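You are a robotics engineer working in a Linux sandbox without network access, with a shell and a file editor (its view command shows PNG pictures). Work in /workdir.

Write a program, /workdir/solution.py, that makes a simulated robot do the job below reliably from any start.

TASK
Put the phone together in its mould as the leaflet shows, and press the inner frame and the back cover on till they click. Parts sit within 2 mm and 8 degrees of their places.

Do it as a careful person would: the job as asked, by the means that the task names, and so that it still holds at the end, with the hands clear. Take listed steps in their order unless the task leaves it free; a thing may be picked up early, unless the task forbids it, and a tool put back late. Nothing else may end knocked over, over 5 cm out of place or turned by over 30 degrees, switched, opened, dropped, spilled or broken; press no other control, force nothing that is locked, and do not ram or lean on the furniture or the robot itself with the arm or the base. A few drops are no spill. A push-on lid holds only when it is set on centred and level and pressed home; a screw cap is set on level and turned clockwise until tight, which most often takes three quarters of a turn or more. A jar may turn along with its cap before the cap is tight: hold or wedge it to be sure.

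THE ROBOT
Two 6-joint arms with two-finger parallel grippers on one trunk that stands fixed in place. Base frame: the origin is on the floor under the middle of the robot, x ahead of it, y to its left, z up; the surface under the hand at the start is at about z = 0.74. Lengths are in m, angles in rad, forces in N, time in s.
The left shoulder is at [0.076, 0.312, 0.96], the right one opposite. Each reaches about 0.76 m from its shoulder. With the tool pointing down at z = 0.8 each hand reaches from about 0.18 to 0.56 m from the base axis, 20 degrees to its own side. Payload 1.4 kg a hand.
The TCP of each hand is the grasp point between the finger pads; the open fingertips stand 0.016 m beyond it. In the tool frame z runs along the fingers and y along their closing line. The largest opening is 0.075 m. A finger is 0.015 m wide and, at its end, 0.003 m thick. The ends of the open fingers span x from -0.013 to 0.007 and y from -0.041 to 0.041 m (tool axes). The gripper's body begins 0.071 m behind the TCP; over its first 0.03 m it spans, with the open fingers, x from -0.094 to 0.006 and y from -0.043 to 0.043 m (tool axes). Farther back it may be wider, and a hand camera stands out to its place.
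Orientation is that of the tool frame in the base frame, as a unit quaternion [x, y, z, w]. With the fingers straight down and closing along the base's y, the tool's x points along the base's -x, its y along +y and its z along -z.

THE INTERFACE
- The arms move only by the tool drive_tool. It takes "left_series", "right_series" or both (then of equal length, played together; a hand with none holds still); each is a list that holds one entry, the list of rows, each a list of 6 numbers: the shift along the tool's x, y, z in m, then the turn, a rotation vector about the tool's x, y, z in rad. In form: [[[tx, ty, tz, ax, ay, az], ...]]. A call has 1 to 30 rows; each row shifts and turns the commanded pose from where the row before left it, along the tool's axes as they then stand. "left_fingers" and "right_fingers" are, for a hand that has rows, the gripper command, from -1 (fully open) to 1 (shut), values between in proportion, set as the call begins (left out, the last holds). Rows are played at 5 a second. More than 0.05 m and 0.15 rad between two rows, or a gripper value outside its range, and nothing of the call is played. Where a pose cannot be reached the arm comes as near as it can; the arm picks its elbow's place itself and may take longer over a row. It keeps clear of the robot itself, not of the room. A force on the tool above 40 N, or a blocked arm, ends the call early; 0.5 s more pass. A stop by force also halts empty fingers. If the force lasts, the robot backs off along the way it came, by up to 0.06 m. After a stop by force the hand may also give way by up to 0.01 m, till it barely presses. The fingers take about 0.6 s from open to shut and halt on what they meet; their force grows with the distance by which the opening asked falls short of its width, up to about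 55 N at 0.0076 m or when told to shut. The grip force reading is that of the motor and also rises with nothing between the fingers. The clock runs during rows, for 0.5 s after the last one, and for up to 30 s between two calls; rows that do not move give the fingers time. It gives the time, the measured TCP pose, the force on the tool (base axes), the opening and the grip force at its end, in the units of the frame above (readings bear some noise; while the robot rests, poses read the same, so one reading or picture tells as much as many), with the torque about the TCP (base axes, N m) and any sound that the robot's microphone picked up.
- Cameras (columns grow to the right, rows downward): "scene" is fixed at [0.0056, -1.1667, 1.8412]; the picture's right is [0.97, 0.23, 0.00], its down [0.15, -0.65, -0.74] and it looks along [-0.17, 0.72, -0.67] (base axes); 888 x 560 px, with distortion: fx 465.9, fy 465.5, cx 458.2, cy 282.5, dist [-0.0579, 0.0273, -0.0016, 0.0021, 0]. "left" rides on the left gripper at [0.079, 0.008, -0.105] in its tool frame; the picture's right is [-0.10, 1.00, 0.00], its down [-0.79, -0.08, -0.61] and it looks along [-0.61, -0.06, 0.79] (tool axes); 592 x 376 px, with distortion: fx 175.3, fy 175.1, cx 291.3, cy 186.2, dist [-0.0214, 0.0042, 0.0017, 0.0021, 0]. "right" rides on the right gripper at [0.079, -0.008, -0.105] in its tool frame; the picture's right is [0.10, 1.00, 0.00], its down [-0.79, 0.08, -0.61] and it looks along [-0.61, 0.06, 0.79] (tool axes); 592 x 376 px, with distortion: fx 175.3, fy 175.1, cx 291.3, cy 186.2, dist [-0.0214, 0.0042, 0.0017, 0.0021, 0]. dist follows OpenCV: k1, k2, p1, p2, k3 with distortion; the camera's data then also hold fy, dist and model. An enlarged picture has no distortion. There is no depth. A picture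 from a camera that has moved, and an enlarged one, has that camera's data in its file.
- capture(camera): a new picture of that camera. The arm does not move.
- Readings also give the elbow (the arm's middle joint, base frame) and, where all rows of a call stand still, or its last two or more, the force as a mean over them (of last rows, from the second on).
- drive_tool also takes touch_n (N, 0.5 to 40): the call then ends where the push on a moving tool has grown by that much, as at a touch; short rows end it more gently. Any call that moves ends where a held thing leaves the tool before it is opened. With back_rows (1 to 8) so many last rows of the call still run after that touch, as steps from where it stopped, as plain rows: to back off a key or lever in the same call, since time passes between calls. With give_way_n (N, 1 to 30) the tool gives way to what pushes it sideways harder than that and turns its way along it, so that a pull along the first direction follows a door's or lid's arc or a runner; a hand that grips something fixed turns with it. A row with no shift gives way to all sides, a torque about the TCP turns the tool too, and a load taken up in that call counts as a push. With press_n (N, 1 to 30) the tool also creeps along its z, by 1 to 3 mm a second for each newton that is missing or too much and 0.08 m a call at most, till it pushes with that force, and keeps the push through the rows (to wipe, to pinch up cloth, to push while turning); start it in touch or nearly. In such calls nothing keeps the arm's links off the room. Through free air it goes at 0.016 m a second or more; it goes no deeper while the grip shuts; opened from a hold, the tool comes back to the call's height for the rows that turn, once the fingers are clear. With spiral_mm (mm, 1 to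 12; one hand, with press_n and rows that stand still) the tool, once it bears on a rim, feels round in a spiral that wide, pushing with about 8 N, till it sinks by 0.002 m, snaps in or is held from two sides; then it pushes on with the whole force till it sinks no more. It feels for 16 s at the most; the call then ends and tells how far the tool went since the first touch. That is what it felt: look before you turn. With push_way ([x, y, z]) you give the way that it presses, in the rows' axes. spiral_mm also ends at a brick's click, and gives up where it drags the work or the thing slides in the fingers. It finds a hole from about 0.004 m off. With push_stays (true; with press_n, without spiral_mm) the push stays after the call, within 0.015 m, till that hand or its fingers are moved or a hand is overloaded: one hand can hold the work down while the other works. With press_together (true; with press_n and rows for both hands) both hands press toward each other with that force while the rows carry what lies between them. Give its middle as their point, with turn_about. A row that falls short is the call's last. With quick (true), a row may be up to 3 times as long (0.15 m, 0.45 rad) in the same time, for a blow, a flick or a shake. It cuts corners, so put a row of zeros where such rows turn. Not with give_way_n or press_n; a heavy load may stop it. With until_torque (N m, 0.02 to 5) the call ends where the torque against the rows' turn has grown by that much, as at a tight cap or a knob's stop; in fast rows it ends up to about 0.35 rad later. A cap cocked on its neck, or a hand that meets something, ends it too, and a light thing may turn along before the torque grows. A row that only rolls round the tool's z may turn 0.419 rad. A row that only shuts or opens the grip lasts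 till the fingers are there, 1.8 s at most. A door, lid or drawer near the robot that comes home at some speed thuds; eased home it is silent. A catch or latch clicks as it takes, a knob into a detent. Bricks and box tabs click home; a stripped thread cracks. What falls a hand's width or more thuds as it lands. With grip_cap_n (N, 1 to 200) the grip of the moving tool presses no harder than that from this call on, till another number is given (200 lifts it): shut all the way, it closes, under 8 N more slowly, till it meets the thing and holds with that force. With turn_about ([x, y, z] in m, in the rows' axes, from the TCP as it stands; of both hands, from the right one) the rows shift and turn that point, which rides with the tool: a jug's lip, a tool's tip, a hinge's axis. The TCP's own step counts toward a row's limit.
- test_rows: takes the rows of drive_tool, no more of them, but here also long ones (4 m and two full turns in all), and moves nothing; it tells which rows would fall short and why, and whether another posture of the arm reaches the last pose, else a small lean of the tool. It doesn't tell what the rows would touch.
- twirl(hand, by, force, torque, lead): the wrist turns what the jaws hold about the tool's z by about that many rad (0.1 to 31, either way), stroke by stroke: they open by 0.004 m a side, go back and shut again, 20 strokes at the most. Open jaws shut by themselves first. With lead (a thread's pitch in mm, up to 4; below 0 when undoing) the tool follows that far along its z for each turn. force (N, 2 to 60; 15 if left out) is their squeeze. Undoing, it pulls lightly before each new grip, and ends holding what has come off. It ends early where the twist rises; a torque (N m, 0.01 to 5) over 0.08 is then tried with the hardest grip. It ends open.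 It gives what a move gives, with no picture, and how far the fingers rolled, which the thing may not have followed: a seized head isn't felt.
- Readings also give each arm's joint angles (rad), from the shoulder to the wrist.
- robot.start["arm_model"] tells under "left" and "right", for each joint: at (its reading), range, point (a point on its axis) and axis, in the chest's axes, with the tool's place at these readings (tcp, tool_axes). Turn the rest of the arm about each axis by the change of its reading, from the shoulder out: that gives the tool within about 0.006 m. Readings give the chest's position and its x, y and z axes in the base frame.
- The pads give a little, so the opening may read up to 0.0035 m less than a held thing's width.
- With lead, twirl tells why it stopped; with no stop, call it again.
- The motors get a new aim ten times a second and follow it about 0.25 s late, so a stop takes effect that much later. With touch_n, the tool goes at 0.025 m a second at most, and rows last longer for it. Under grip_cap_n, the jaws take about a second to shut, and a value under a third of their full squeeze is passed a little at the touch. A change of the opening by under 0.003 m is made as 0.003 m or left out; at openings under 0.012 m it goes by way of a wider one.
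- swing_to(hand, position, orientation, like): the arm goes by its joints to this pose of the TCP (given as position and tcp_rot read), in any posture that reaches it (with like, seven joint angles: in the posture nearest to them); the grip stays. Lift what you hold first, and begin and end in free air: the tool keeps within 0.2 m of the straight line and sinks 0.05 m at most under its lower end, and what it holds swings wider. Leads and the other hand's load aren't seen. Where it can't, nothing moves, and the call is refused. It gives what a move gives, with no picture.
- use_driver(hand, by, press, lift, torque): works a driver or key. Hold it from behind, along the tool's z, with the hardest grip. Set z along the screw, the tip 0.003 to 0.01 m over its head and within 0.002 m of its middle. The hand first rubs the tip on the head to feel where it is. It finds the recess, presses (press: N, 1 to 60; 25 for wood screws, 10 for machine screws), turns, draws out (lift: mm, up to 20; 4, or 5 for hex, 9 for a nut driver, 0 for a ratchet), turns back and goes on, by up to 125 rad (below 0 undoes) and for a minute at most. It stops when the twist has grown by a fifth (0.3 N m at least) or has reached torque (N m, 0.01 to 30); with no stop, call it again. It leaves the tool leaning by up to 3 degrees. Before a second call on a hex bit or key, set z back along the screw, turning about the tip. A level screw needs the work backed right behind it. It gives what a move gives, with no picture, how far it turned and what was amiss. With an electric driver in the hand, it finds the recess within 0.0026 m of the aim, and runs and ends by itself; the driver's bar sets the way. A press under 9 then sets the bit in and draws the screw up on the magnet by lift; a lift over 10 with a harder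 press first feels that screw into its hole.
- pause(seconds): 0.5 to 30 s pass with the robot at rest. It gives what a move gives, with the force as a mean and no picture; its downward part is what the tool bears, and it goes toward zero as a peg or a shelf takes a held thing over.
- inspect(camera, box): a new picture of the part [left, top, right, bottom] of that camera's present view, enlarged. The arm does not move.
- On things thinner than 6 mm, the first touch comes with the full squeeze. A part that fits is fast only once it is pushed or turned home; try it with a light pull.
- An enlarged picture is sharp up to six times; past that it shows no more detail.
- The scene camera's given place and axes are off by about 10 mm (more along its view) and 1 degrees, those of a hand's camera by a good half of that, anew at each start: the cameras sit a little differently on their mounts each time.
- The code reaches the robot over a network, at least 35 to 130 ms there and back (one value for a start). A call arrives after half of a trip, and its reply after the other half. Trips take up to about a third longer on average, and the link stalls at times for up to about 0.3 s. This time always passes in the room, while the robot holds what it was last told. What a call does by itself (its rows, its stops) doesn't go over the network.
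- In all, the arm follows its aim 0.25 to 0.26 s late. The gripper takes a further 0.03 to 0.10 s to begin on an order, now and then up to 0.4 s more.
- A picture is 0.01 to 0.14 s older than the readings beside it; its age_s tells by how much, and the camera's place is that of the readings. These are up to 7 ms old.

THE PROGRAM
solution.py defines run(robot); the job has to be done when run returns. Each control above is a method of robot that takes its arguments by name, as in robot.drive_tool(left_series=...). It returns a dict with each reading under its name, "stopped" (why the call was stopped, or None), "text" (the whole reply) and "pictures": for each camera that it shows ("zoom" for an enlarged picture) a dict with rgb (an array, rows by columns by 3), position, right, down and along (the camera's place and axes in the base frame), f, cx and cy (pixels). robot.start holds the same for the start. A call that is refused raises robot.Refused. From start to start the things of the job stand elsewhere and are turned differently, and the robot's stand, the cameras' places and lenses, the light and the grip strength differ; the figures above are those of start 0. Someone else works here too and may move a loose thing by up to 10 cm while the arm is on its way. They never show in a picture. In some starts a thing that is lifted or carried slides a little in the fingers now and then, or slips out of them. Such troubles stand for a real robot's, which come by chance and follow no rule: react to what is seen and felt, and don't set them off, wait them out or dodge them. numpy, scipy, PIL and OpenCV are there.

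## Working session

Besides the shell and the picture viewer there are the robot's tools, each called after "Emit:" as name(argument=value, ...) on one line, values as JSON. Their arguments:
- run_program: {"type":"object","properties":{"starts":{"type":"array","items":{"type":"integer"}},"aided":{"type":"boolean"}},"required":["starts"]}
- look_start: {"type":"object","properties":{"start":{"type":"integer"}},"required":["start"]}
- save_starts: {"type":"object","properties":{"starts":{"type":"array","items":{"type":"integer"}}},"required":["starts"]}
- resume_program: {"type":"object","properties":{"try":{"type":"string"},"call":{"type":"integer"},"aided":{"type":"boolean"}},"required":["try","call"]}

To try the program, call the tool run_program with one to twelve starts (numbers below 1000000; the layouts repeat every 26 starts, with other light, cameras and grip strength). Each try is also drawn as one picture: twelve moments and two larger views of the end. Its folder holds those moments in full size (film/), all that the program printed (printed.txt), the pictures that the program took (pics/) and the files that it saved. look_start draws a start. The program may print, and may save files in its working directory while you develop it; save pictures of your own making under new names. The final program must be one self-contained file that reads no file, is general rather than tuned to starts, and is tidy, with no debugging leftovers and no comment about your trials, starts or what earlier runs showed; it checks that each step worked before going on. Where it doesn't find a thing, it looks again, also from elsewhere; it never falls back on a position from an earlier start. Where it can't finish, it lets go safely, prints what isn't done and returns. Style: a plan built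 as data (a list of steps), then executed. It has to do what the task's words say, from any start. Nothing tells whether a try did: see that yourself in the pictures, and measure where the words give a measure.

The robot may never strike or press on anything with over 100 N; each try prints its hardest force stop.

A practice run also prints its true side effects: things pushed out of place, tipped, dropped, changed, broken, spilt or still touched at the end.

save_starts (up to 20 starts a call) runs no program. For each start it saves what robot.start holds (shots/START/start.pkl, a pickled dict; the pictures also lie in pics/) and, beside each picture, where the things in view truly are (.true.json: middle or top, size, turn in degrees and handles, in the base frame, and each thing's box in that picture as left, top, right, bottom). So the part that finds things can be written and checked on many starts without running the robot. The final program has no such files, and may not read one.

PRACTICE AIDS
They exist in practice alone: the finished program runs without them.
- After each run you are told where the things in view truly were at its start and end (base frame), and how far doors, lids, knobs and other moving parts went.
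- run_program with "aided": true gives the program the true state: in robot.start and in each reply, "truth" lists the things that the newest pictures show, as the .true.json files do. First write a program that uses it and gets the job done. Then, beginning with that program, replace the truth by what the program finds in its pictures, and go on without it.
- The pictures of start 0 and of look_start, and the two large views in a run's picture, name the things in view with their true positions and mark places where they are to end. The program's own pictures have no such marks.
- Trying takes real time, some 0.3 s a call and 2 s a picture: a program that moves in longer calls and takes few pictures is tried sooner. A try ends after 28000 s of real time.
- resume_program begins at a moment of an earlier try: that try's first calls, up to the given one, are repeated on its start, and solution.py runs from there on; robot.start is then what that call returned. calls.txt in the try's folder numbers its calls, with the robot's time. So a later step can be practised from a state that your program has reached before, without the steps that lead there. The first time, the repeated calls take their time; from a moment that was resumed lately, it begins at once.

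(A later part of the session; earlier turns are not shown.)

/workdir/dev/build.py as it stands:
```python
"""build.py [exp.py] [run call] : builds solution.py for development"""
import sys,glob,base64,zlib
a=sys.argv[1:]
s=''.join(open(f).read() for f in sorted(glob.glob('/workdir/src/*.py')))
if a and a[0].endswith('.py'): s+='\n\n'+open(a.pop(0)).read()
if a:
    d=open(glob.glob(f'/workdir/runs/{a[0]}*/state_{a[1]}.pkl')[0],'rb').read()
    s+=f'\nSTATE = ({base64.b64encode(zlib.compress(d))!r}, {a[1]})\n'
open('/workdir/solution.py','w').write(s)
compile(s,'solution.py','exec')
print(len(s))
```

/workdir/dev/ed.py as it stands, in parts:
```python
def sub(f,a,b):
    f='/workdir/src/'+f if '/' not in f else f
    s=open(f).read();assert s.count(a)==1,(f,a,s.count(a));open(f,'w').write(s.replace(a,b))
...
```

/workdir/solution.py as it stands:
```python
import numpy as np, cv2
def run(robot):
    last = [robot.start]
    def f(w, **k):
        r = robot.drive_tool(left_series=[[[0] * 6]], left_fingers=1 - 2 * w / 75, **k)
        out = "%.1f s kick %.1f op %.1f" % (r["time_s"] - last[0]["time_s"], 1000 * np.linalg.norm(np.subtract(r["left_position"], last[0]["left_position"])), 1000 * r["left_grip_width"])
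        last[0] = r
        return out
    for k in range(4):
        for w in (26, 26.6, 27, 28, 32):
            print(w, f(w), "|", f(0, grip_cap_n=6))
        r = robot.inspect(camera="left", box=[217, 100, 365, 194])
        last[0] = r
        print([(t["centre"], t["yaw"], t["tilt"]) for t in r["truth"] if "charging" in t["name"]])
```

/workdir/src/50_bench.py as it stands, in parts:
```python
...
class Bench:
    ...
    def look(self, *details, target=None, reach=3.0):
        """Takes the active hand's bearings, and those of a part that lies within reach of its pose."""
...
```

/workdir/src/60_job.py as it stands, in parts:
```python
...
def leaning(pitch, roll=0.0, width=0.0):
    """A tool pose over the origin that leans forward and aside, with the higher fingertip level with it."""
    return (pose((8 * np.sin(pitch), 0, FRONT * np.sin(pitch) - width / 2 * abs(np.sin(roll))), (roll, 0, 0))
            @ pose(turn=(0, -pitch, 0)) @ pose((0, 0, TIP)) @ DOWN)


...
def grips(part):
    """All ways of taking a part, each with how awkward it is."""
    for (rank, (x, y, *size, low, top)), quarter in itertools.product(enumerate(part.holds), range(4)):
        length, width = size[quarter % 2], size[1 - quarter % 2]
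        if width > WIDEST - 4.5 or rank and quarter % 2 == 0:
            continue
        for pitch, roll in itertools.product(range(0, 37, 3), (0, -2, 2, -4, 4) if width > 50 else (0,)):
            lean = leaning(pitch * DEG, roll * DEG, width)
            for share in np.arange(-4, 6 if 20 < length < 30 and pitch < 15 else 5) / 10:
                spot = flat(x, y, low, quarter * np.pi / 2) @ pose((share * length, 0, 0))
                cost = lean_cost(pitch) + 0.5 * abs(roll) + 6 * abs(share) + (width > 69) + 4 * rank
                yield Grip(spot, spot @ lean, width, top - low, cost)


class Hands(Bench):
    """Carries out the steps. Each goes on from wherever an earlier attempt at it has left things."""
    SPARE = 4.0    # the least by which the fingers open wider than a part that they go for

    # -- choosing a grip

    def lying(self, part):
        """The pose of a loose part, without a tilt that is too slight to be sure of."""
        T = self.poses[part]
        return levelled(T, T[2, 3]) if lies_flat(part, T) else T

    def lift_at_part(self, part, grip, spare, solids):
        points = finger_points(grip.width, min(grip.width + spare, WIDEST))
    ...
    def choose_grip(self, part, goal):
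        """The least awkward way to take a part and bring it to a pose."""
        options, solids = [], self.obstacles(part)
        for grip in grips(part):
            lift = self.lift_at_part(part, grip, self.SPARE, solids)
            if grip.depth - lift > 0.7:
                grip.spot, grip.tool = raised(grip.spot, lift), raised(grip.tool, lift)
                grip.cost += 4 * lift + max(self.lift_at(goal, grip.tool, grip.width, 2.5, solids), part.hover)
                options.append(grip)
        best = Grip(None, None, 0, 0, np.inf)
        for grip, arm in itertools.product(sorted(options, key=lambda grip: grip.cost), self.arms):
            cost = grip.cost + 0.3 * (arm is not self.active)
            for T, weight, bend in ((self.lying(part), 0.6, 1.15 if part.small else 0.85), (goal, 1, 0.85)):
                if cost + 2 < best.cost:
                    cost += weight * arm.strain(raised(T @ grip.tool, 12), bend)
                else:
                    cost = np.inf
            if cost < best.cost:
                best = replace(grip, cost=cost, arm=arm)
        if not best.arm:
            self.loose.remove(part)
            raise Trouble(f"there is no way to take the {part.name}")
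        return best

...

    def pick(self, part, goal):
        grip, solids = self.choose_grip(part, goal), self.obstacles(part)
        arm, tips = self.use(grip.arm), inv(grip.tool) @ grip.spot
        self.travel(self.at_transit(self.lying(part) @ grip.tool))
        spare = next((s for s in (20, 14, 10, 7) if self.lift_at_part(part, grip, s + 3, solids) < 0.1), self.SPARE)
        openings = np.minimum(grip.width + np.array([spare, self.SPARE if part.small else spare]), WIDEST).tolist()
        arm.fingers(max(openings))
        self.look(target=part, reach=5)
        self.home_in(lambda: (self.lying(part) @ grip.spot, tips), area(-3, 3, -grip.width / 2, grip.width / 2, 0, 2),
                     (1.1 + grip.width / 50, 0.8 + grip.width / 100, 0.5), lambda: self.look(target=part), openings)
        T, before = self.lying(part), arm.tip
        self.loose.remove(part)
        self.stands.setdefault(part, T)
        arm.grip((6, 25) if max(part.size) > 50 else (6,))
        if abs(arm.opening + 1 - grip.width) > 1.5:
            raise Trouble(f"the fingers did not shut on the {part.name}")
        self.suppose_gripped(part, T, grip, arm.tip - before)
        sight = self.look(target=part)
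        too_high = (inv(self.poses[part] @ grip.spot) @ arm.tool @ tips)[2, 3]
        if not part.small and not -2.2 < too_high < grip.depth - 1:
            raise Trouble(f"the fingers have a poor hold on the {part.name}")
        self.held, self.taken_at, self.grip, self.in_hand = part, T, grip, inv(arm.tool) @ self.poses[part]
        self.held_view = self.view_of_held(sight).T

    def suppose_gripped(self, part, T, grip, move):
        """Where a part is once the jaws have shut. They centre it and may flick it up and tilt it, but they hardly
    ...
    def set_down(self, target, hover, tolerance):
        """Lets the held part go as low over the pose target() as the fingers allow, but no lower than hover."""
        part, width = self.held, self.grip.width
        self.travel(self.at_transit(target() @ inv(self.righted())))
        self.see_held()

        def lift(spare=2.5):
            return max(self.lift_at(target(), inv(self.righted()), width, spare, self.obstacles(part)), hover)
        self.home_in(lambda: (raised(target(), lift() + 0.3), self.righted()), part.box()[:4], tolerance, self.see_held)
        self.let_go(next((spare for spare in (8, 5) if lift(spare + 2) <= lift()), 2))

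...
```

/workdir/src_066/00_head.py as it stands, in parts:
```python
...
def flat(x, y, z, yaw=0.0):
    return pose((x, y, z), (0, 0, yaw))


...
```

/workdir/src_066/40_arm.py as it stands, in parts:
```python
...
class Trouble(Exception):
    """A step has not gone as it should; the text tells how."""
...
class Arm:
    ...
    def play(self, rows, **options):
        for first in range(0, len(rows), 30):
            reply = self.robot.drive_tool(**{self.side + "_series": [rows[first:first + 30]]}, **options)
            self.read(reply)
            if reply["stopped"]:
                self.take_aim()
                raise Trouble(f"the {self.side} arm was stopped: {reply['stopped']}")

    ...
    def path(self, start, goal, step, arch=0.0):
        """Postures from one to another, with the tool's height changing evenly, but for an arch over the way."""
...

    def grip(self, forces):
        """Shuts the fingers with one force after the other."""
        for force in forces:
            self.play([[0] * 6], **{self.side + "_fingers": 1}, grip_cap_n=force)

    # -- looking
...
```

```bash
cd /workdir; python3 - <<'E'
import sys
sys.path.insert(0,'dev')
from ed import *
sub('60_job.py','''            lean = leaning(pitch * DEG, roll * DEG, width)
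''','''            lean = leaning(pitch * DEG, roll * DEG, width)
            height = low if rank else low - (FRONT - FACE) * np.sin(pitch * DEG)
''')
sub('60_job.py','spot = flat(x, y, low, quarter','spot = flat(x, y, height, quarter')
sub('60_job.py','''        arm.grip((6, 25) if max(part.size) > 50 else (6,))
        if abs(arm.opening + 1 - grip.width) > 1.5:
            raise Trouble(f"the fingers did not shut on the {part.name}")
        self.suppose_gripped(part, T, grip, arm.tip - before)
        sight = self.look(target=part)
        too_high = (inv(self.poses[part] @ grip.spot) @ arm.tool @ tips)[2, 3]
        if not part.small and not -2.2 < too_high < grip.depth - 1:
            raise Trouble(f"the fingers have a poor hold on the {part.name}")
''','''        for force in (6,) if part.small else (6, min(max(part.size) / 2, 25)):
            arm.grip(force)
            if abs(arm.opening + 1 - grip.width) > 1.5:
                raise Trouble(f"the fingers did not shut on the {part.name}")
            self.suppose_gripped(part, T, grip, arm.tip - before)
            sight = self.look(target=part)
            too_high = (inv(self.poses[part] @ grip.spot) @ arm.tool @ tips)[2, 3]
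            if not part.small and not -2.2 < too_high < grip.depth - 1:
                raise Trouble(f"the fingers have a poor hold on the {part.name}")
''')
sub('40_arm.py','''    def grip(self, forces):
        """Shuts the fingers with one force after the other."""
        for force in forces:
            self.play([[0] * 6], **{self.side + "_fingers": 1}, grip_cap_n=force)
''','''    def grip(self, force):
        self.play([[0] * 6], **{self.side + "_fingers": 1}, grip_cap_n=force)
''')
sub('60_job.py','''    SPARE = 4.0    # the least by which the fingers open wider than a part that they go for
''','''    SPARE = 4.0      # the least by which the fingers open wider than a part that they go for
    RELEASE = 3.0    # and than one that they let go
''')
sub('60_job.py','grip.width, 2.5, solids)','grip.width, self.RELEASE, solids)')
sub('60_job.py','def lift(spare=2.5):','def lift(spare=self.RELEASE):')
sub('60_job.py','if lift(spare + 2) <= lift()), 2))','if lift(spare + 2) <= lift()), self.RELEASE))')
sub('60_job.py','''    def pick(self, part, goal):
''','''    def pick(self, part, goal):
        """Takes a part gently, and squeezes a larger one harder only once its hold is seen to be good."""
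''')
E
grep -n "np.ceil" src/*.py; cat dev/plan.py | head -60
```

```text
src/10_edges.py:181:        count = int(np.ceil((min(self.reach.max(), 120) + 3) / self.STEP))
src/60_job.py:201:        self.active.fingers(min(np.ceil(self.grip.width + spare), WIDEST))
"""offline test of the grip planner on the true layouts"""
from common import *
import json
class R:
    def swing_to(s,**k): return s.start
P=dict(zip([p.name for p in INNER_PARTS+[FRAME,COVER]],[(150,-55,3),(-140,-55,-4),(140,5,6),(200,5,-2),(205,-80,-4),(205,-40,3),(-140,5,0),(-200,-55,6),(0,108,3),(-148,105,0),(148,105,0)]))
L={4:(393,-65,-90),8:(393,-15,-90),24:(443,-65,-90),17:(443,-15,-90),0:(443,85,-90),2:(443,135,-90),9:(493,-15,-90),20:(493,35,-90),6:(493,85,-90),18:(493,135,-90),3:(430,338,-45)}
for s in ([int(a) for a in sys.argv[1:]] or L):
    r=R();r.start=pickle.load(open(f'shots/{s}/start.pkl','rb'));x,y,a=L[s]
    W=flat(x,y,753,a*DEG)@pose((0,20,0))
    Bench.find_mats=lambda self:[W]
    b=Hands(r);b.belief.put('mould',flat(0,-20,0),np.zeros(6));b.mould_known=True
    for p in INNER_PARTS+[FRAME,COVER]:
        u,v,w=P[p.name];b.suppose(p,flat(u,v-20,PEDESTAL,w*DEG),1,0,0,0);b.loose.add(p);b.stands[p]=b.poses[p]
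    print('start',s,L[s])
    for p in INNER_PARTS+[FRAME,COVER]:
        t=time.time()
        try:
            g=b.choose_grip(p,b.seat(p));lean=twist(inv(g.spot)@g.tool@DOWN)*D6
            rooms=[g.arm.errors.posture(T@g.tool)[2] for T in (b.lying(p),b.seat(p)) for h in (0,15)]
            print('  %-15s %s q%4.0f xy %5.1f %5.1f z %.1f roll %2.0f pitch %3.0f hover %.1f cost %.1f elbow %.2f %.2f cpu %.1f'%(p.name,g.arm.side[0],yaw_of(g.spot)/DEG,*g.spot[:3,3],lean[3],-lean[4],max(b.lift_at(b.seat(p),g.tool,g.width,2.5,b.obstacles(p)),p.hover),g.cost,min(rooms[:2]),min(rooms[2:]),time.time()-t))
            b.active=g.arm
        except Trouble as e: print('  ',e,time.time()-t)
        b.loose.discard(p);b.fitted.add(p)
```

```bash
cd /workdir; sed -i 's/g.width,2.5,b.obstacles/g.width,3,b.obstacles/' dev/plan.py; python3 dev/build.py; cd dev; cat common.py | head -20; cd ..; PYTHONPATH=dev timeout 500 python3 dev/plan.py 4 9 18 3
```

```text
98400
import glob,pickle,sys,time,os
os.chdir('/workdir')
import numpy as np
np.set_printoptions(precision=2,suppress=True,linewidth=220)
def source(upto=89): return ''.join(open(f).read() for f in sorted(glob.glob('/workdir/src/*.py')) if int(f.split('/')[-1][:2])<=upto)
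exec(compile(source(),'src','exec'),globals())
def read_cam(c): return from_axes([c['right'],c['down'],c['along']],1000*np.array(c['position']))
def loadex(path,pre=''):
    V={}
    log,mv=pickle.load(open(path,'rb'))
    for tag,P,r in log:
        c=r['pictures']['zoom'];c['reply']={k:v for k,v in r.items() if k not in('pictures','text')}
        V.setdefault(pre+tag,[]).append(c)
    return V
def draw(p,model,T,solids=(),col=(255,0,0),im=None,k=2):
    if im is None: im=cv2.resize(p.rgb.astype(np.uint8),None,fx=k,fy=k,interpolation=cv2.INTER_CUBIC)
    P=carry(T,model.seen_from(inv(T)[:3,3]));P=P[~hidden(P,np.zeros(3),solids)&p.shows(P)]
    for u in p.project(P):
        cv2.circle(im,tuple(np.rint(((u+.5)*k-.5)*16).astype(int).tolist()),14,col,-1,cv2.LINE_AA,4)
    return imTraceback (most recent call last):
  File "/workdir/dev/plan.py", line 2, in <module>
    from common import *
  File "/workdir/dev/common.py", line 6, in <module>
    exec(compile(source(),'src','exec'),globals())
    ~~~~^^^^^^^^^^^^^^^^^^^^^^^^^^^^^^^^^^^^^^^^^^
  File "src", line 12, in <module>
ModuleNotFoundError: No module named 'cv2'
```

```bash
cd /workdir; echo $PYTHONPATH; timeout 500 python3 dev/plan.py 4 9 18 3
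```

```text
start 4 (393, -65, -90)
  logic board     r q  90 xy   0.0   0.0 z -0.8 roll  0 pitch   0 hover 2.9 cost 6.3 elbow 2.06 1.64 cpu 0.7
  charging board  l q  90 xy  -0.0 -11.2 z -0.8 roll  0 pitch   3 hover 3.6 cost 10.8 elbow 1.85 1.16 cpu 0.8
  large camera    r q   0 xy   0.0   0.0 z 0.4 roll  0 pitch   0 hover 2.4 cost 5.6 elbow 2.00 1.84 cpu 0.7
  small camera    r q 180 xy   0.0   0.0 z 0.3 roll  0 pitch   0 hover 2.2 cost 5.4 elbow 1.99 1.56 cpu 0.8
  earpiece        r q 180 xy   0.0   0.0 z 0.5 roll  0 pitch   0 hover 2.4 cost 5.0 elbow 2.37 1.84 cpu 0.7
  selfie camera   r q   0 xy   0.0   0.0 z -0.2 roll  0 pitch   3 hover 2.3 cost 5.5 elbow 2.24 1.94 cpu 0.7
  motor           l q  90 xy   0.0   0.0 z 0.3 roll  0 pitch   3 hover 2.2 cost 7.1 elbow 1.52 1.22 cpu 0.8
  loudspeaker     l q   0 xy  12.0   0.0 z 0.2 roll  0 pitch   6 hover 2.6 cost 9.7 elbow 2.02 1.33 cpu 0.7
  battery         r q 180 xy   0.0   0.0 z 0.2 roll  0 pitch   6 hover 2.6 cost 8.3 elbow 0.88 1.57 cpu 4.0
  inner frame     l q   0 xy   0.0   0.0 z 0.4 roll  0 pitch  12 hover 9.3 cost 16.4 elbow 1.12 1.08 cpu 4.1
  back cover      r q 180 xy   0.0   0.0 z -1.5 roll  0 pitch   0 hover 5.3 cost 9.5 elbow 1.35 1.49 cpu 2.3
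start 9 (493, -15, -90)
  logic board     r q   0 xy   0.0   0.0 z -0.8 roll  0 pitch   0 hover 3.6 cost 8.8 elbow 1.76 1.28 cpu 1.3
  charging board  l q  90 xy  -0.0 -11.2 z -1.2 roll -0 pitch  15 hover 4.0 cost 13.1 elbow 1.79 1.08 cpu 1.3
  large camera    r q   0 xy   0.0   0.0 z 0.4 roll  0 pitch   0 hover 2.4 cost 8.0 elbow 1.37 1.09 cpu 0.8
  small camera    r q   0 xy   0.0   0.0 z 0.3 roll  0 pitch   0 hover 2.2 cost 8.0 elbow 1.48 1.02 cpu 1.3
  earpiece        r q 180 xy   0.0   0.0 z 0.5 roll  0 pitch   0 hover 2.4 cost 6.9 elbow 1.84 1.09 cpu 0.5
  selfie camera   r q   0 xy   0.0   0.0 z -0.2 roll  0 pitch   3 hover 2.3 cost 7.2 elbow 1.72 1.25 cpu 0.8
  motor           l q  90 xy   0.0   0.0 z -0.1 roll -0 pitch  15 hover 2.2 cost 9.0 elbow 1.38 1.15 cpu 1.4
  loudspeaker     l q   0 xy  12.0   0.0 z 0.2 roll  0 pitch   6 hover 2.6 cost 11.4 elbow 1.66 0.95 cpu 0.7
  battery         r q  90 xy   0.0   0.0 z -0.7 roll  0 pitch  36 hover 2.8 cost 16.8 elbow 0.85 1.52 cpu 13.8
  inner frame     l q  90 xy  51.9   0.0 z 0.3 roll  0 pitch  30 hover 9.3 cost 25.5 elbow 0.96 0.94 cpu 10.1
  back cover      r q  90 xy  53.5  17.5 z 1.6 roll -0 pitch  24 hover 5.3 cost 18.4 elbow 0.95 1.37 cpu 8.2
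start 18 (493, 135, -90)
  logic board     l q  90 xy   0.0   0.0 z -1.1 roll -0 pitch   9 hover 3.2 cost 9.7 elbow 1.01 1.19 cpu 0.9
  charging board  l q   0 xy   9.6   0.0 z -0.9 roll  0 pitch   6 hover 3.7 cost 10.6 elbow 1.82 1.25 cpu 0.6
  large camera    l q   0 xy   0.0   0.0 z -0.5 roll  0 pitch  30 hover 3.4 cost 13.6 elbow 1.17 1.22 cpu 1.8
  small camera    l q  90 xy   0.0   0.0 z -0.8 roll  0 pitch  36 hover 2.9 cost 14.8 elbow 1.14 1.71 cpu 3.0
  earpiece        l q   0 xy   0.0   0.0 z -0.2 roll  0 pitch  21 hover 3.2 cost 10.6 elbow 1.16 1.39 cpu 0.8
  selfie camera   l q   0 xy   0.0   0.0 z -1.0 roll  0 pitch  30 hover 3.1 cost 12.9 elbow 1.18 1.39 cpu 2.3
  motor           l q  90 xy   0.0   0.0 z 0.1 roll -0 pitch   9 hover 2.2 cost 7.0 elbow 1.44 1.42 cpu 0.8
  loudspeaker     l q   0 xy  12.0   0.0 z 0.2 roll  0 pitch   6 hover 2.6 cost 9.5 elbow 1.81 1.50 cpu 0.5
  battery         l q  90 xy   0.0   0.0 z -0.3 roll -0 pitch  24 hover 2.4 cost 12.0 elbow 0.87 1.69 cpu 7.1
  inner frame     l q  90 xy  51.9   0.0 z 0.3 roll  0 pitch  21 hover 9.3 cost 21.0 elbow 1.02 1.45 cpu 8.4
  back cover      r q  90 xy  53.5  17.5 z 1.6 roll  0 pitch  36 hover 5.3 cost 23.7 elbow 0.97 0.89 cpu 9.8
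start 3 (430, 338, -45)
  logic board     l q  90 xy   0.0   0.0 z -0.8 roll  0 pitch   0 hover 2.9 cost 7.2 elbow 1.23 1.55 cpu 0.6
  charging board  l q  90 xy  -0.0 -11.2 z -0.7 roll  0 pitch   0 hover 3.5 cost 8.6 elbow 2.30 1.82 cpu 0.5
  large camera    l q   0 xy   0.0   0.0 z 0.1 roll  0 pitch   9 hover 2.7 cost 7.8 elbow 1.16 1.50 cpu 0.7
  small camera    l q   0 xy   0.0   0.0 z -0.5 roll  0 pitch  24 hover 2.6 cost 10.0 elbow 1.20 1.83 cpu 1.9
  earpiece        l q   0 xy   0.0   0.0 z -0.2 roll  0 pitch  21 hover 3.2 cost 9.5 elbow 1.43 1.88 cpu 0.7
  selfie camera   l q   0 xy   0.0   0.0 z -0.7 roll  0 pitch  18 hover 2.8 cost 8.9 elbow 1.21 1.76 cpu 1.3
  motor           l q  90 xy   0.0   0.0 z 0.5 roll  0 pitch   0 hover 2.2 cost 5.0 elbow 1.98 1.86 cpu 0.4
  loudspeaker     l q   0 xy  12.0   0.0 z 0.2 roll  0 pitch   6 hover 2.6 cost 8.5 elbow 2.46 2.04 cpu 0.4
  battery         l q   0 xy   0.0   0.0 z 0.5 roll  0 pitch   0 hover 2.4 cost 6.3 elbow 1.11 1.73 cpu 2.3
  inner frame     l q   0 xy   0.0   0.0 z 0.8 roll  0 pitch   0 hover 9.3 cost 12.6 elbow 1.63 1.70 cpu 1.3
  back cover      l q   0 xy -30.0   0.0 z -2.1 roll  0 pitch  18 hover 5.3 cost 13.1 elbow 0.91 2.05 cpu 4.0
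```

```bash
cd /workdir; python3 dev/build.py
```

```text
98400
```

Emit:
run_program(starts=[378,382,383,384,387,373,379,380,370,367,368,388])

```text
start 378: the program ran to its end; ended at 1113 s after 696 calls; force stops 0; side effects: none; picture: runs/087_start378/film.png
truly, at the start (base frame, m): green logic board middle [0.438, -0.165, 0.752], turned -87.0 degrees; yellow charging board middle [0.438, 0.125, 0.752], turned -94.0 degrees; large rear camera middle [0.498, -0.155, 0.753], turned -84.0 degrees; small rear camera middle [0.498, -0.215, 0.753], turned -92.0 degrees; tiny selfie camera middle [0.453, -0.22, 0.752], turned -87.0 degrees; earpiece middle [0.413, -0.22, 0.752], turned -94.0 degrees; loudspeaker middle [0.438, 0.185, 0.752], turned -84.0 degrees; slim battery middle [0.601, -0.015, 0.752], turned -87.0 degrees; dark blue inner frame middle [0.598, 0.133, 0.752], turned -90.0 degrees; orange back cover middle [0.598, -0.163, 0.752], turned -90.0 degrees; stripped phone chassis middle [0.493, -0.015, 0.755], turned -90.0 degrees; aluminium phone mould middle [0.493, -0.015, 0.753], turned -90.0 degrees; blue parts mat middle [0.513, -0.015, 0.745], turned -90.0 degrees
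truly, at the end (base frame, m): green logic board middle [0.482, -0.06, 0.757], turned -90.0 degrees; yellow charging board middle [0.511, 0.044, 0.758], turned -90.0 degrees; large rear camera middle [0.515, -0.079, 0.758], turned -91.0 degrees; small rear camera middle [0.514, -0.06, 0.758], turned -90.0 degrees; tiny selfie camera middle [0.49, -0.082, 0.758], turned -90.0 degrees; loudspeaker middle [0.473, 0.044, 0.758], turned -90.0 degrees; slim battery middle [0.494, -0.007, 0.758], turned -90.0 degrees; dark blue inner frame middle [0.494, -0.015, 0.759], turned -90.0 degrees; orange back cover middle [0.494, -0.015, 0.763], turned -90.0 degrees
The phone is put together.

start 382: the program ran to its end; ended at 1140 s after 722 calls; force stops 0; side effects: none; picture: runs/087_start382/film.png
truly, at the start (base frame, m): green logic board middle [0.438, -0.015, 0.752], turned -87.0 degrees; yellow charging board middle [0.438, 0.275, 0.752], turned -94.0 degrees; large rear camera middle [0.498, -0.005, 0.753], turned -84.0 degrees; small rear camera middle [0.498, -0.065, 0.753], turned -92.0 degrees; earpiece middle [0.413, -0.07, 0.752], turned -94.0 degrees; loudspeaker middle [0.438, 0.335, 0.752], turned -84.0 degrees; slim battery middle [0.601, 0.135, 0.752], turned -87.0 degrees; dark blue inner frame middle [0.598, 0.283, 0.752], turned -90.0 degrees; orange back cover middle [0.598, -0.013, 0.752], turned -90.0 degrees; stripped phone chassis middle [0.493, 0.135, 0.755], turned -90.0 degrees; aluminium phone mould middle [0.493, 0.135, 0.753], turned -90.0 degrees; blue parts mat middle [0.513, 0.135, 0.745], turned -90.0 degrees
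truly, at the end (base frame, m): green logic board middle [0.481, 0.09, 0.757], turned -90.0 degrees; yellow charging board middle [0.51, 0.194, 0.758], turned -90.0 degrees; large rear camera middle [0.513, 0.072, 0.758], turned -90.0 degrees; small rear camera middle [0.513, 0.09, 0.758], turned -91.0 degrees; earpiece middle [0.471, 0.068, 0.757], turned -90.0 degrees; loudspeaker middle [0.472, 0.195, 0.758], turned -90.0 degrees; slim battery middle [0.493, 0.143, 0.758], turned -90.0 degrees; dark blue inner frame middle [0.493, 0.135, 0.759], turned -90.0 degrees; orange back cover middle [0.493, 0.135, 0.763], turned -90.0 degrees; stripped phone chassis middle [0.493, 0.135, 0.755], turned -90.0 degrees; aluminium phone mould middle [0.493, 0.135, 0.753], turned -90.0 degrees
The phone is put together.

start 383: the program ran to its end; ended at 1241 s after 778 calls; force stops 0; side effects: none; picture: runs/087_start383/film.png
truly, at the start (base frame, m): green logic board middle [0.438, -0.015, 0.752], turned -87.0 degrees; yellow charging board middle [0.438, 0.275, 0.752], turned -94.0 degrees; large rear camera middle [0.498, -0.005, 0.753], turned -84.0 degrees; small rear camera middle [0.498, -0.065, 0.753], turned -92.0 degrees; earpiece middle [0.413, -0.07, 0.752], turned -94.0 degrees; loudspeaker middle [0.438, 0.335, 0.752], turned -84.0 degrees; slim battery middle [0.601, 0.135, 0.752], turned -87.0 degrees; dark blue inner frame middle [0.598, 0.283, 0.752], turned -90.0 degrees; orange back cover middle [0.598, -0.013, 0.752], turned -90.0 degrees
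truly, at the end (base frame, m): green logic board middle [0.482, 0.09, 0.757], turned -90.0 degrees; yellow charging board middle [0.509, 0.194, 0.758], turned -90.0 degrees; large rear camera middle [0.514, 0.071, 0.758], turned -90.0 degrees; small rear camera middle [0.514, 0.09, 0.758], turned -90.0 degrees; earpiece middle [0.472, 0.067, 0.757], turned -88.0 degrees; slim battery middle [0.493, 0.143, 0.758], turned -90.0 degrees; dark blue inner frame middle [0.493, 0.135, 0.759], turned -90.0 degrees; orange back cover middle [0.493, 0.135, 0.763], turned -90.0 degrees; stripped phone chassis middle [0.493, 0.135, 0.755], turned -90.0 degrees
Trouble: the fingers have a poor hold on the inner frame
The phone is put together.

start 384: the program ran to its end; ended at 1144 s after 691 calls; force stops 0; side effects: none; picture: runs/087_start384/film.png
truly, at the start (base frame, m): green logic board middle [0.438, -0.115, 0.752], turned -87.0 degrees; yellow charging board middle [0.438, 0.175, 0.752], turned -94.0 degrees; large rear camera middle [0.498, -0.105, 0.753], turned -84.0 degrees; earpiece middle [0.413, -0.17, 0.752], turned -94.0 degrees; loudspeaker middle [0.438, 0.235, 0.752], turned -84.0 degrees; slim battery middle [0.601, 0.035, 0.752], turned -87.0 degrees; dark blue inner frame middle [0.598, 0.183, 0.752], turned -90.0 degrees; orange back cover middle [0.598, -0.113, 0.752], turned -90.0 degrees
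truly, at the end (base frame, m): green logic board middle [0.482, -0.01, 0.757], turned -89.0 degrees; yellow charging board middle [0.51, 0.094, 0.758], turned -90.0 degrees; large rear camera middle [0.514, -0.029, 0.758], turned -90.0 degrees; earpiece middle [0.472, -0.033, 0.757], turned -90.0 degrees; loudspeaker middle [0.471, 0.094, 0.758], turned -90.0 degrees; slim battery middle [0.493, 0.043, 0.758], turned -90.0 degrees; dark blue inner frame middle [0.493, 0.035, 0.759], turned -90.0 degrees; orange back cover middle [0.493, 0.035, 0.763], turned -90.0 degrees
The phone is put together.

start 387: the program ran to its end; ended at 781 s after 573 calls; force stops 0; side effects: none; picture: runs/087_start387/film.png
truly, at the start (base frame, m): green logic board middle [0.497, 0.193, 0.752], turned -42.0 degrees; yellow charging board middle [0.292, 0.398, 0.752], turned -49.0 degrees; large rear camera middle [0.532, 0.243, 0.753], turned -39.0 degrees; small rear camera middle [0.575, 0.2, 0.753], turned -47.0 degrees; earpiece middle [0.518, 0.136, 0.752], turned -49.0 degrees; loudspeaker middle [0.25, 0.441, 0.752], turned -39.0 degrees; vibration motor middle [0.334, 0.441, 0.752], turned -47.0 degrees; slim battery middle [0.506, 0.414, 0.752], turned -42.0 degrees; dark blue inner frame middle [0.4, 0.517, 0.752], turned -45.0 degrees; orange back cover middle [0.609, 0.308, 0.752], turned -45.0 degrees; stripped phone chassis middle [0.43, 0.338, 0.755], turned -45.0 degrees; aluminium phone mould middle [0.43, 0.338, 0.753], turned -45.0 degrees; blue parts mat middle [0.444, 0.352, 0.745], turned -45.0 degrees
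truly, at the end (base frame, m): green logic board middle [0.454, 0.298, 0.757], turned -45.0 degrees; yellow charging board middle [0.4, 0.392, 0.758], turned -46.0 degrees; large rear camera middle [0.49, 0.308, 0.758], turned -45.0 degrees; loudspeaker middle [0.373, 0.365, 0.758], turned -45.0 degrees; vibration motor middle [0.385, 0.377, 0.757], turned -47.0 degrees; slim battery middle [0.425, 0.343, 0.758], turned -45.0 degrees; dark blue inner frame middle [0.43, 0.338, 0.759], turned -45.0 degrees; orange back cover middle [0.43, 0.338, 0.763], turned -45.0 degrees; stripped phone chassis middle [0.43, 0.338, 0.755], turned -45.0 degrees; aluminium phone mould middle [0.43, 0.338, 0.753], turned -45.0 degrees; blue parts mat middle [0.444, 0.352, 0.745], turned -45.0 degrees
Trouble: the small camera has slipped
The phone is put together.

start 373: the program ran to its end; ended at 1115 s after 663 calls; force stops 0; side effects: none; picture: runs/087_start373/film.png
truly, at the start (base frame, m): green logic board middle [0.438, -0.165, 0.752], turned -87.0 degrees; yellow charging board middle [0.438, 0.125, 0.752], turned -94.0 degrees; large rear camera middle [0.498, -0.155, 0.753], turned -84.0 degrees; small rear camera middle [0.498, -0.215, 0.753], turned -92.0 degrees; earpiece middle [0.413, -0.22, 0.752], turned -94.0 degrees; loudspeaker middle [0.438, 0.185, 0.752], turned -84.0 degrees; slim battery middle [0.601, -0.015, 0.752], turned -87.0 degrees; dark blue inner frame middle [0.598, 0.133, 0.752], turned -90.0 degrees; orange back cover middle [0.598, -0.163, 0.752], turned -90.0 degrees; stripped phone chassis middle [0.493, -0.015, 0.755], turned -90.0 degrees; aluminium phone mould middle [0.493, -0.015, 0.753], turned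 -90.0 degrees; blue parts mat middle [0.513, -0.015, 0.745], turned -90.0 degrees
truly, at the end (base frame, m): green logic board middle [0.483, -0.061, 0.757], turned -90.0 degrees; yellow charging board middle [0.51, 0.044, 0.758], turned -89.0 degrees; large rear camera middle [0.515, -0.079, 0.758], turned -90.0 degrees; small rear camera middle [0.514, -0.06, 0.758], turned -90.0 degrees; earpiece middle [0.473, -0.083, 0.757], turned -90.0 degrees; loudspeaker middle [0.472, 0.043, 0.758], turned -90.0 degrees; slim battery middle [0.494, -0.007, 0.758], turned -90.0 degrees; dark blue inner frame middle [0.494, -0.015, 0.759], turned -90.0 degrees; orange back cover middle [0.494, -0.015, 0.763], turned -90.0 degrees
The phone is put together.

start 379: the program ran to its end; ended at 1074 s after 673 calls; force stops 0; side effects: none; picture: runs/087_start379/film.png
truly, at the start (base frame, m): green logic board middle [0.438, -0.115, 0.752], turned -87.0 degrees; yellow charging board middle [0.438, 0.175, 0.752], turned -94.0 degrees; large rear camera middle [0.498, -0.105, 0.753], turned -84.0 degrees; small rear camera middle [0.498, -0.165, 0.753], turned -92.0 degrees; earpiece middle [0.413, -0.17, 0.752], turned -94.0 degrees; loudspeaker middle [0.438, 0.235, 0.752], turned -84.0 degrees; slim battery middle [0.601, 0.035, 0.752], turned -87.0 degrees; dark blue inner frame middle [0.598, 0.183, 0.752], turned -90.0 degrees; orange back cover middle [0.598, -0.113, 0.752], turned -90.0 degrees; stripped phone chassis middle [0.493, 0.035, 0.755], turned -90.0 degrees; aluminium phone mould middle [0.493, 0.035, 0.753], turned -90.0 degrees; blue parts mat middle [0.513, 0.035, 0.745], turned -90.0 degrees
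truly, at the end (base frame, m): green logic board middle [0.483, -0.01, 0.757], turned -90.0 degrees; yellow charging board middle [0.51, 0.094, 0.758], turned -90.0 degrees; large rear camera middle [0.514, -0.029, 0.758], turned -90.0 degrees; small rear camera middle [0.514, -0.01, 0.758], turned -90.0 degrees; earpiece middle [0.473, -0.032, 0.757], turned -90.0 degrees; loudspeaker middle [0.472, 0.094, 0.758], turned -90.0 degrees; slim battery middle [0.494, 0.043, 0.758], turned -90.0 degrees; dark blue inner frame middle [0.493, 0.035, 0.759], turned -90.0 degrees; orange back cover middle [0.493, 0.035, 0.763], turned -90.0 degrees
The phone is put together.

start 380: the program ran to its end; ended at 1243 s after 743 calls; force stops 0; side effects: none; picture: runs/087_start380/film.png
truly, at the start (base frame, m): green logic board middle [0.438, -0.165, 0.752], turned -87.0 degrees; yellow charging board middle [0.438, 0.125, 0.752], turned -94.0 degrees; large rear camera middle [0.498, -0.155, 0.753], turned -84.0 degrees; small rear camera middle [0.498, -0.215, 0.753], turned -92.0 degrees; earpiece middle [0.413, -0.22, 0.752], turned -94.0 degrees; loudspeaker middle [0.438, 0.185, 0.752], turned -84.0 degrees; slim battery middle [0.601, -0.015, 0.752], turned -87.0 degrees; dark blue inner frame middle [0.598, 0.133, 0.752], turned -90.0 degrees; orange back cover middle [0.598, -0.163, 0.752], turned -90.0 degrees; stripped phone chassis middle [0.493, -0.015, 0.755], turned -90.0 degrees; aluminium phone mould middle [0.493, -0.015, 0.753], turned -90.0 degrees; blue parts mat middle [0.513, -0.015, 0.745], turned -90.0 degrees
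truly, at the end (base frame, m): green logic board middle [0.482, -0.06, 0.757], turned -90.0 degrees; yellow charging board middle [0.51, 0.044, 0.758], turned -91.0 degrees; large rear camera middle [0.514, -0.078, 0.758], turned -91.0 degrees; small rear camera middle [0.514, -0.06, 0.758], turned -90.0 degrees; earpiece middle [0.472, -0.082, 0.757], turned -90.0 degrees; loudspeaker middle [0.472, 0.044, 0.758], turned -90.0 degrees; slim battery middle [0.493, -0.007, 0.758], turned -90.0 degrees; dark blue inner frame middle [0.493, -0.015, 0.759], turned -90.0 degrees; orange back cover middle [0.493, -0.015, 0.763], turned -90.0 degrees
The phone is put together.

start 370: the program ran to its end; ended at 1197 s after 761 calls; force stops 0; side effects: none; picture: runs/087_start370/film.png
truly, at the start (base frame, m): green logic board middle [0.438, -0.065, 0.752], turned -87.0 degrees; yellow charging board middle [0.438, 0.225, 0.752], turned -94.0 degrees; large rear camera middle [0.498, -0.055, 0.753], turned -84.0 degrees; small rear camera middle [0.498, -0.115, 0.753], turned -92.0 degrees; earpiece middle [0.413, -0.12, 0.752], turned -94.0 degrees; loudspeaker middle [0.438, 0.285, 0.752], turned -84.0 degrees; slim battery middle [0.601, 0.085, 0.752], turned -87.0 degrees; dark blue inner frame middle [0.598, 0.233, 0.752], turned -90.0 degrees; orange back cover middle [0.598, -0.063, 0.752], turned -90.0 degrees
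truly, at the end (base frame, m): green logic board middle [0.481, 0.04, 0.757], turned -90.0 degrees; yellow charging board middle [0.509, 0.144, 0.758], turned -90.0 degrees; large rear camera middle [0.513, 0.021, 0.758], turned -90.0 degrees; small rear camera middle [0.513, 0.04, 0.758], turned -90.0 degrees; earpiece middle [0.471, 0.018, 0.757], turned -90.0 degrees; loudspeaker middle [0.471, 0.144, 0.758], turned -91.0 degrees; slim battery middle [0.492, 0.093, 0.758], turned -90.0 degrees; dark blue inner frame middle [0.492, 0.085, 0.759], turned -90.0 degrees; orange back cover middle [0.492, 0.085, 0.763], turned -90.0 degrees
Trouble: the small camera is not where it was
The phone is put together.

start 367: the program ran to its end; ended at 1091 s after 704 calls; force stops 0; side effects: none; picture: runs/087_start367/film.png
truly, at the start (base frame, m): green logic board middle [0.497, 0.193, 0.752], turned -42.0 degrees; yellow charging board middle [0.292, 0.398, 0.752], turned -49.0 degrees; large rear camera middle [0.532, 0.243, 0.753], turned -39.0 degrees; loudspeaker middle [0.25, 0.441, 0.752], turned -39.0 degrees; vibration motor middle [0.334, 0.441, 0.752], turned -47.0 degrees; slim battery middle [0.506, 0.414, 0.752], turned -42.0 degrees; dark blue inner frame middle [0.4, 0.517, 0.752], turned -45.0 degrees; orange back cover middle [0.609, 0.308, 0.752], turned -45.0 degrees; stripped phone chassis middle [0.43, 0.338, 0.755], turned -45.0 degrees; aluminium phone mould middle [0.43, 0.338, 0.753], turned -45.0 degrees; blue parts mat middle [0.444, 0.352, 0.745], turned -45.0 degrees; phone leaflet middle [0.71, 0.491, 0.873], turned -52.0 degrees
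truly, at the end (base frame, m): green logic board middle [0.455, 0.299, 0.757], turned -45.0 degrees; yellow charging board middle [0.401, 0.391, 0.758], turned -45.0 degrees; large rear camera middle [0.49, 0.308, 0.758], turned -45.0 degrees; loudspeaker middle [0.374, 0.365, 0.758], turned -45.0 degrees; vibration motor middle [0.386, 0.376, 0.757], turned -54.0 degrees; slim battery middle [0.425, 0.344, 0.758], turned -45.0 degrees; dark blue inner frame middle [0.431, 0.338, 0.759], turned -45.0 degrees; orange back cover middle [0.431, 0.338, 0.763], turned -45.0 degrees; stripped phone chassis middle [0.431, 0.338, 0.755], turned -45.0 degrees; aluminium phone mould middle [0.43, 0.338, 0.753], turned -45.0 degrees; blue parts mat middle [0.444, 0.352, 0.745], turned -45.0 degrees
The phone is put together.

start 368: the program ran to its end; ended at 971 s after 660 calls; force stops 0; side effects: none; picture: runs/087_start368/film.png
truly, at the start (base frame, m): green logic board middle [0.338, -0.215, 0.752], turned -87.0 degrees; yellow charging board middle [0.338, 0.075, 0.752], turned -94.0 degrees; large rear camera middle [0.398, -0.205, 0.753], turned -84.0 degrees; small rear camera middle [0.398, -0.265, 0.753], turned -92.0 degrees; tiny selfie camera middle [0.353, -0.27, 0.752], turned -87.0 degrees; earpiece middle [0.313, -0.27, 0.752], turned -94.0 degrees; loudspeaker middle [0.338, 0.135, 0.752], turned -84.0 degrees; vibration motor middle [0.398, 0.075, 0.752], turned -92.0 degrees; slim battery middle [0.501, -0.065, 0.752], turned -87.0 degrees; dark blue inner frame middle [0.498, 0.083, 0.752], turned -90.0 degrees; orange back cover middle [0.498, -0.213, 0.752], turned -90.0 degrees; stripped phone chassis middle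 [0.393, -0.065, 0.755], turned -90.0 degrees; aluminium phone mould middle [0.393, -0.065, 0.753], turned -90.0 degrees; blue parts mat middle [0.413, -0.065, 0.745], turned -90.0 degrees
truly, at the end (base frame, m): green logic board middle [0.383, -0.11, 0.757], turned -90.0 degrees; yellow charging board middle [0.41, -0.006, 0.758], turned -89.0 degrees; large rear camera middle [0.415, -0.128, 0.758], turned -90.0 degrees; loudspeaker middle [0.372, -0.006, 0.758], turned -90.0 degrees; vibration motor middle [0.389, -0.006, 0.757], turned -93.0 degrees; slim battery middle [0.394, -0.057, 0.758], turned -90.0 degrees; dark blue inner frame middle [0.394, -0.065, 0.759], turned -90.0 degrees; orange back cover middle [0.394, -0.065, 0.763], turned -90.0 degrees
The phone is put together.

start 388: the program ran to its end; ended at 972 s after 628 calls; force stops 0; side effects: none; picture: runs/087_start388/film.png
truly, at the start (base frame, m): green logic board middle [0.388, -0.215, 0.752], turned -87.0 degrees; yellow charging board middle [0.388, 0.075, 0.752], turned -94.0 degrees; large rear camera middle [0.448, -0.205, 0.753], turned -84.0 degrees; small rear camera middle [0.448, -0.265, 0.753], turned -92.0 degrees; tiny selfie camera middle [0.403, -0.27, 0.752], turned -87.0 degrees; earpiece middle [0.363, -0.27, 0.752], turned -94.0 degrees; loudspeaker middle [0.388, 0.135, 0.752], turned -84.0 degrees; slim battery middle [0.551, -0.065, 0.752], turned -87.0 degrees; dark blue inner frame middle [0.548, 0.083, 0.752], turned -90.0 degrees; orange back cover middle [0.548, -0.213, 0.752], turned -90.0 degrees; stripped phone chassis middle [0.443, -0.065, 0.755], turned -90.0 degrees; aluminium phone mould middle [0.443, -0.065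, 0.753], turned -90.0 degrees; blue parts mat middle [0.463, -0.065, 0.745], turned -90.0 degrees
truly, at the end (base frame, m): green logic board middle [0.432, -0.111, 0.757], turned -90.0 degrees; yellow charging board middle [0.46, -0.006, 0.758], turned -90.0 degrees; large rear camera middle [0.464, -0.129, 0.758], turned -90.0 degrees; small rear camera middle [0.464, -0.111, 0.758], turned -89.0 degrees; tiny selfie camera middle [0.44, -0.133, 0.758], turned -90.0 degrees; loudspeaker middle [0.422, -0.007, 0.758], turned -90.0 degrees; slim battery middle [0.443, -0.057, 0.758], turned -90.0 degrees; dark blue inner frame middle [0.443, -0.065, 0.759], turned -90.0 degrees; orange back cover middle [0.443, -0.065, 0.763], turned -90.0 degrees
The phone is put together.
```

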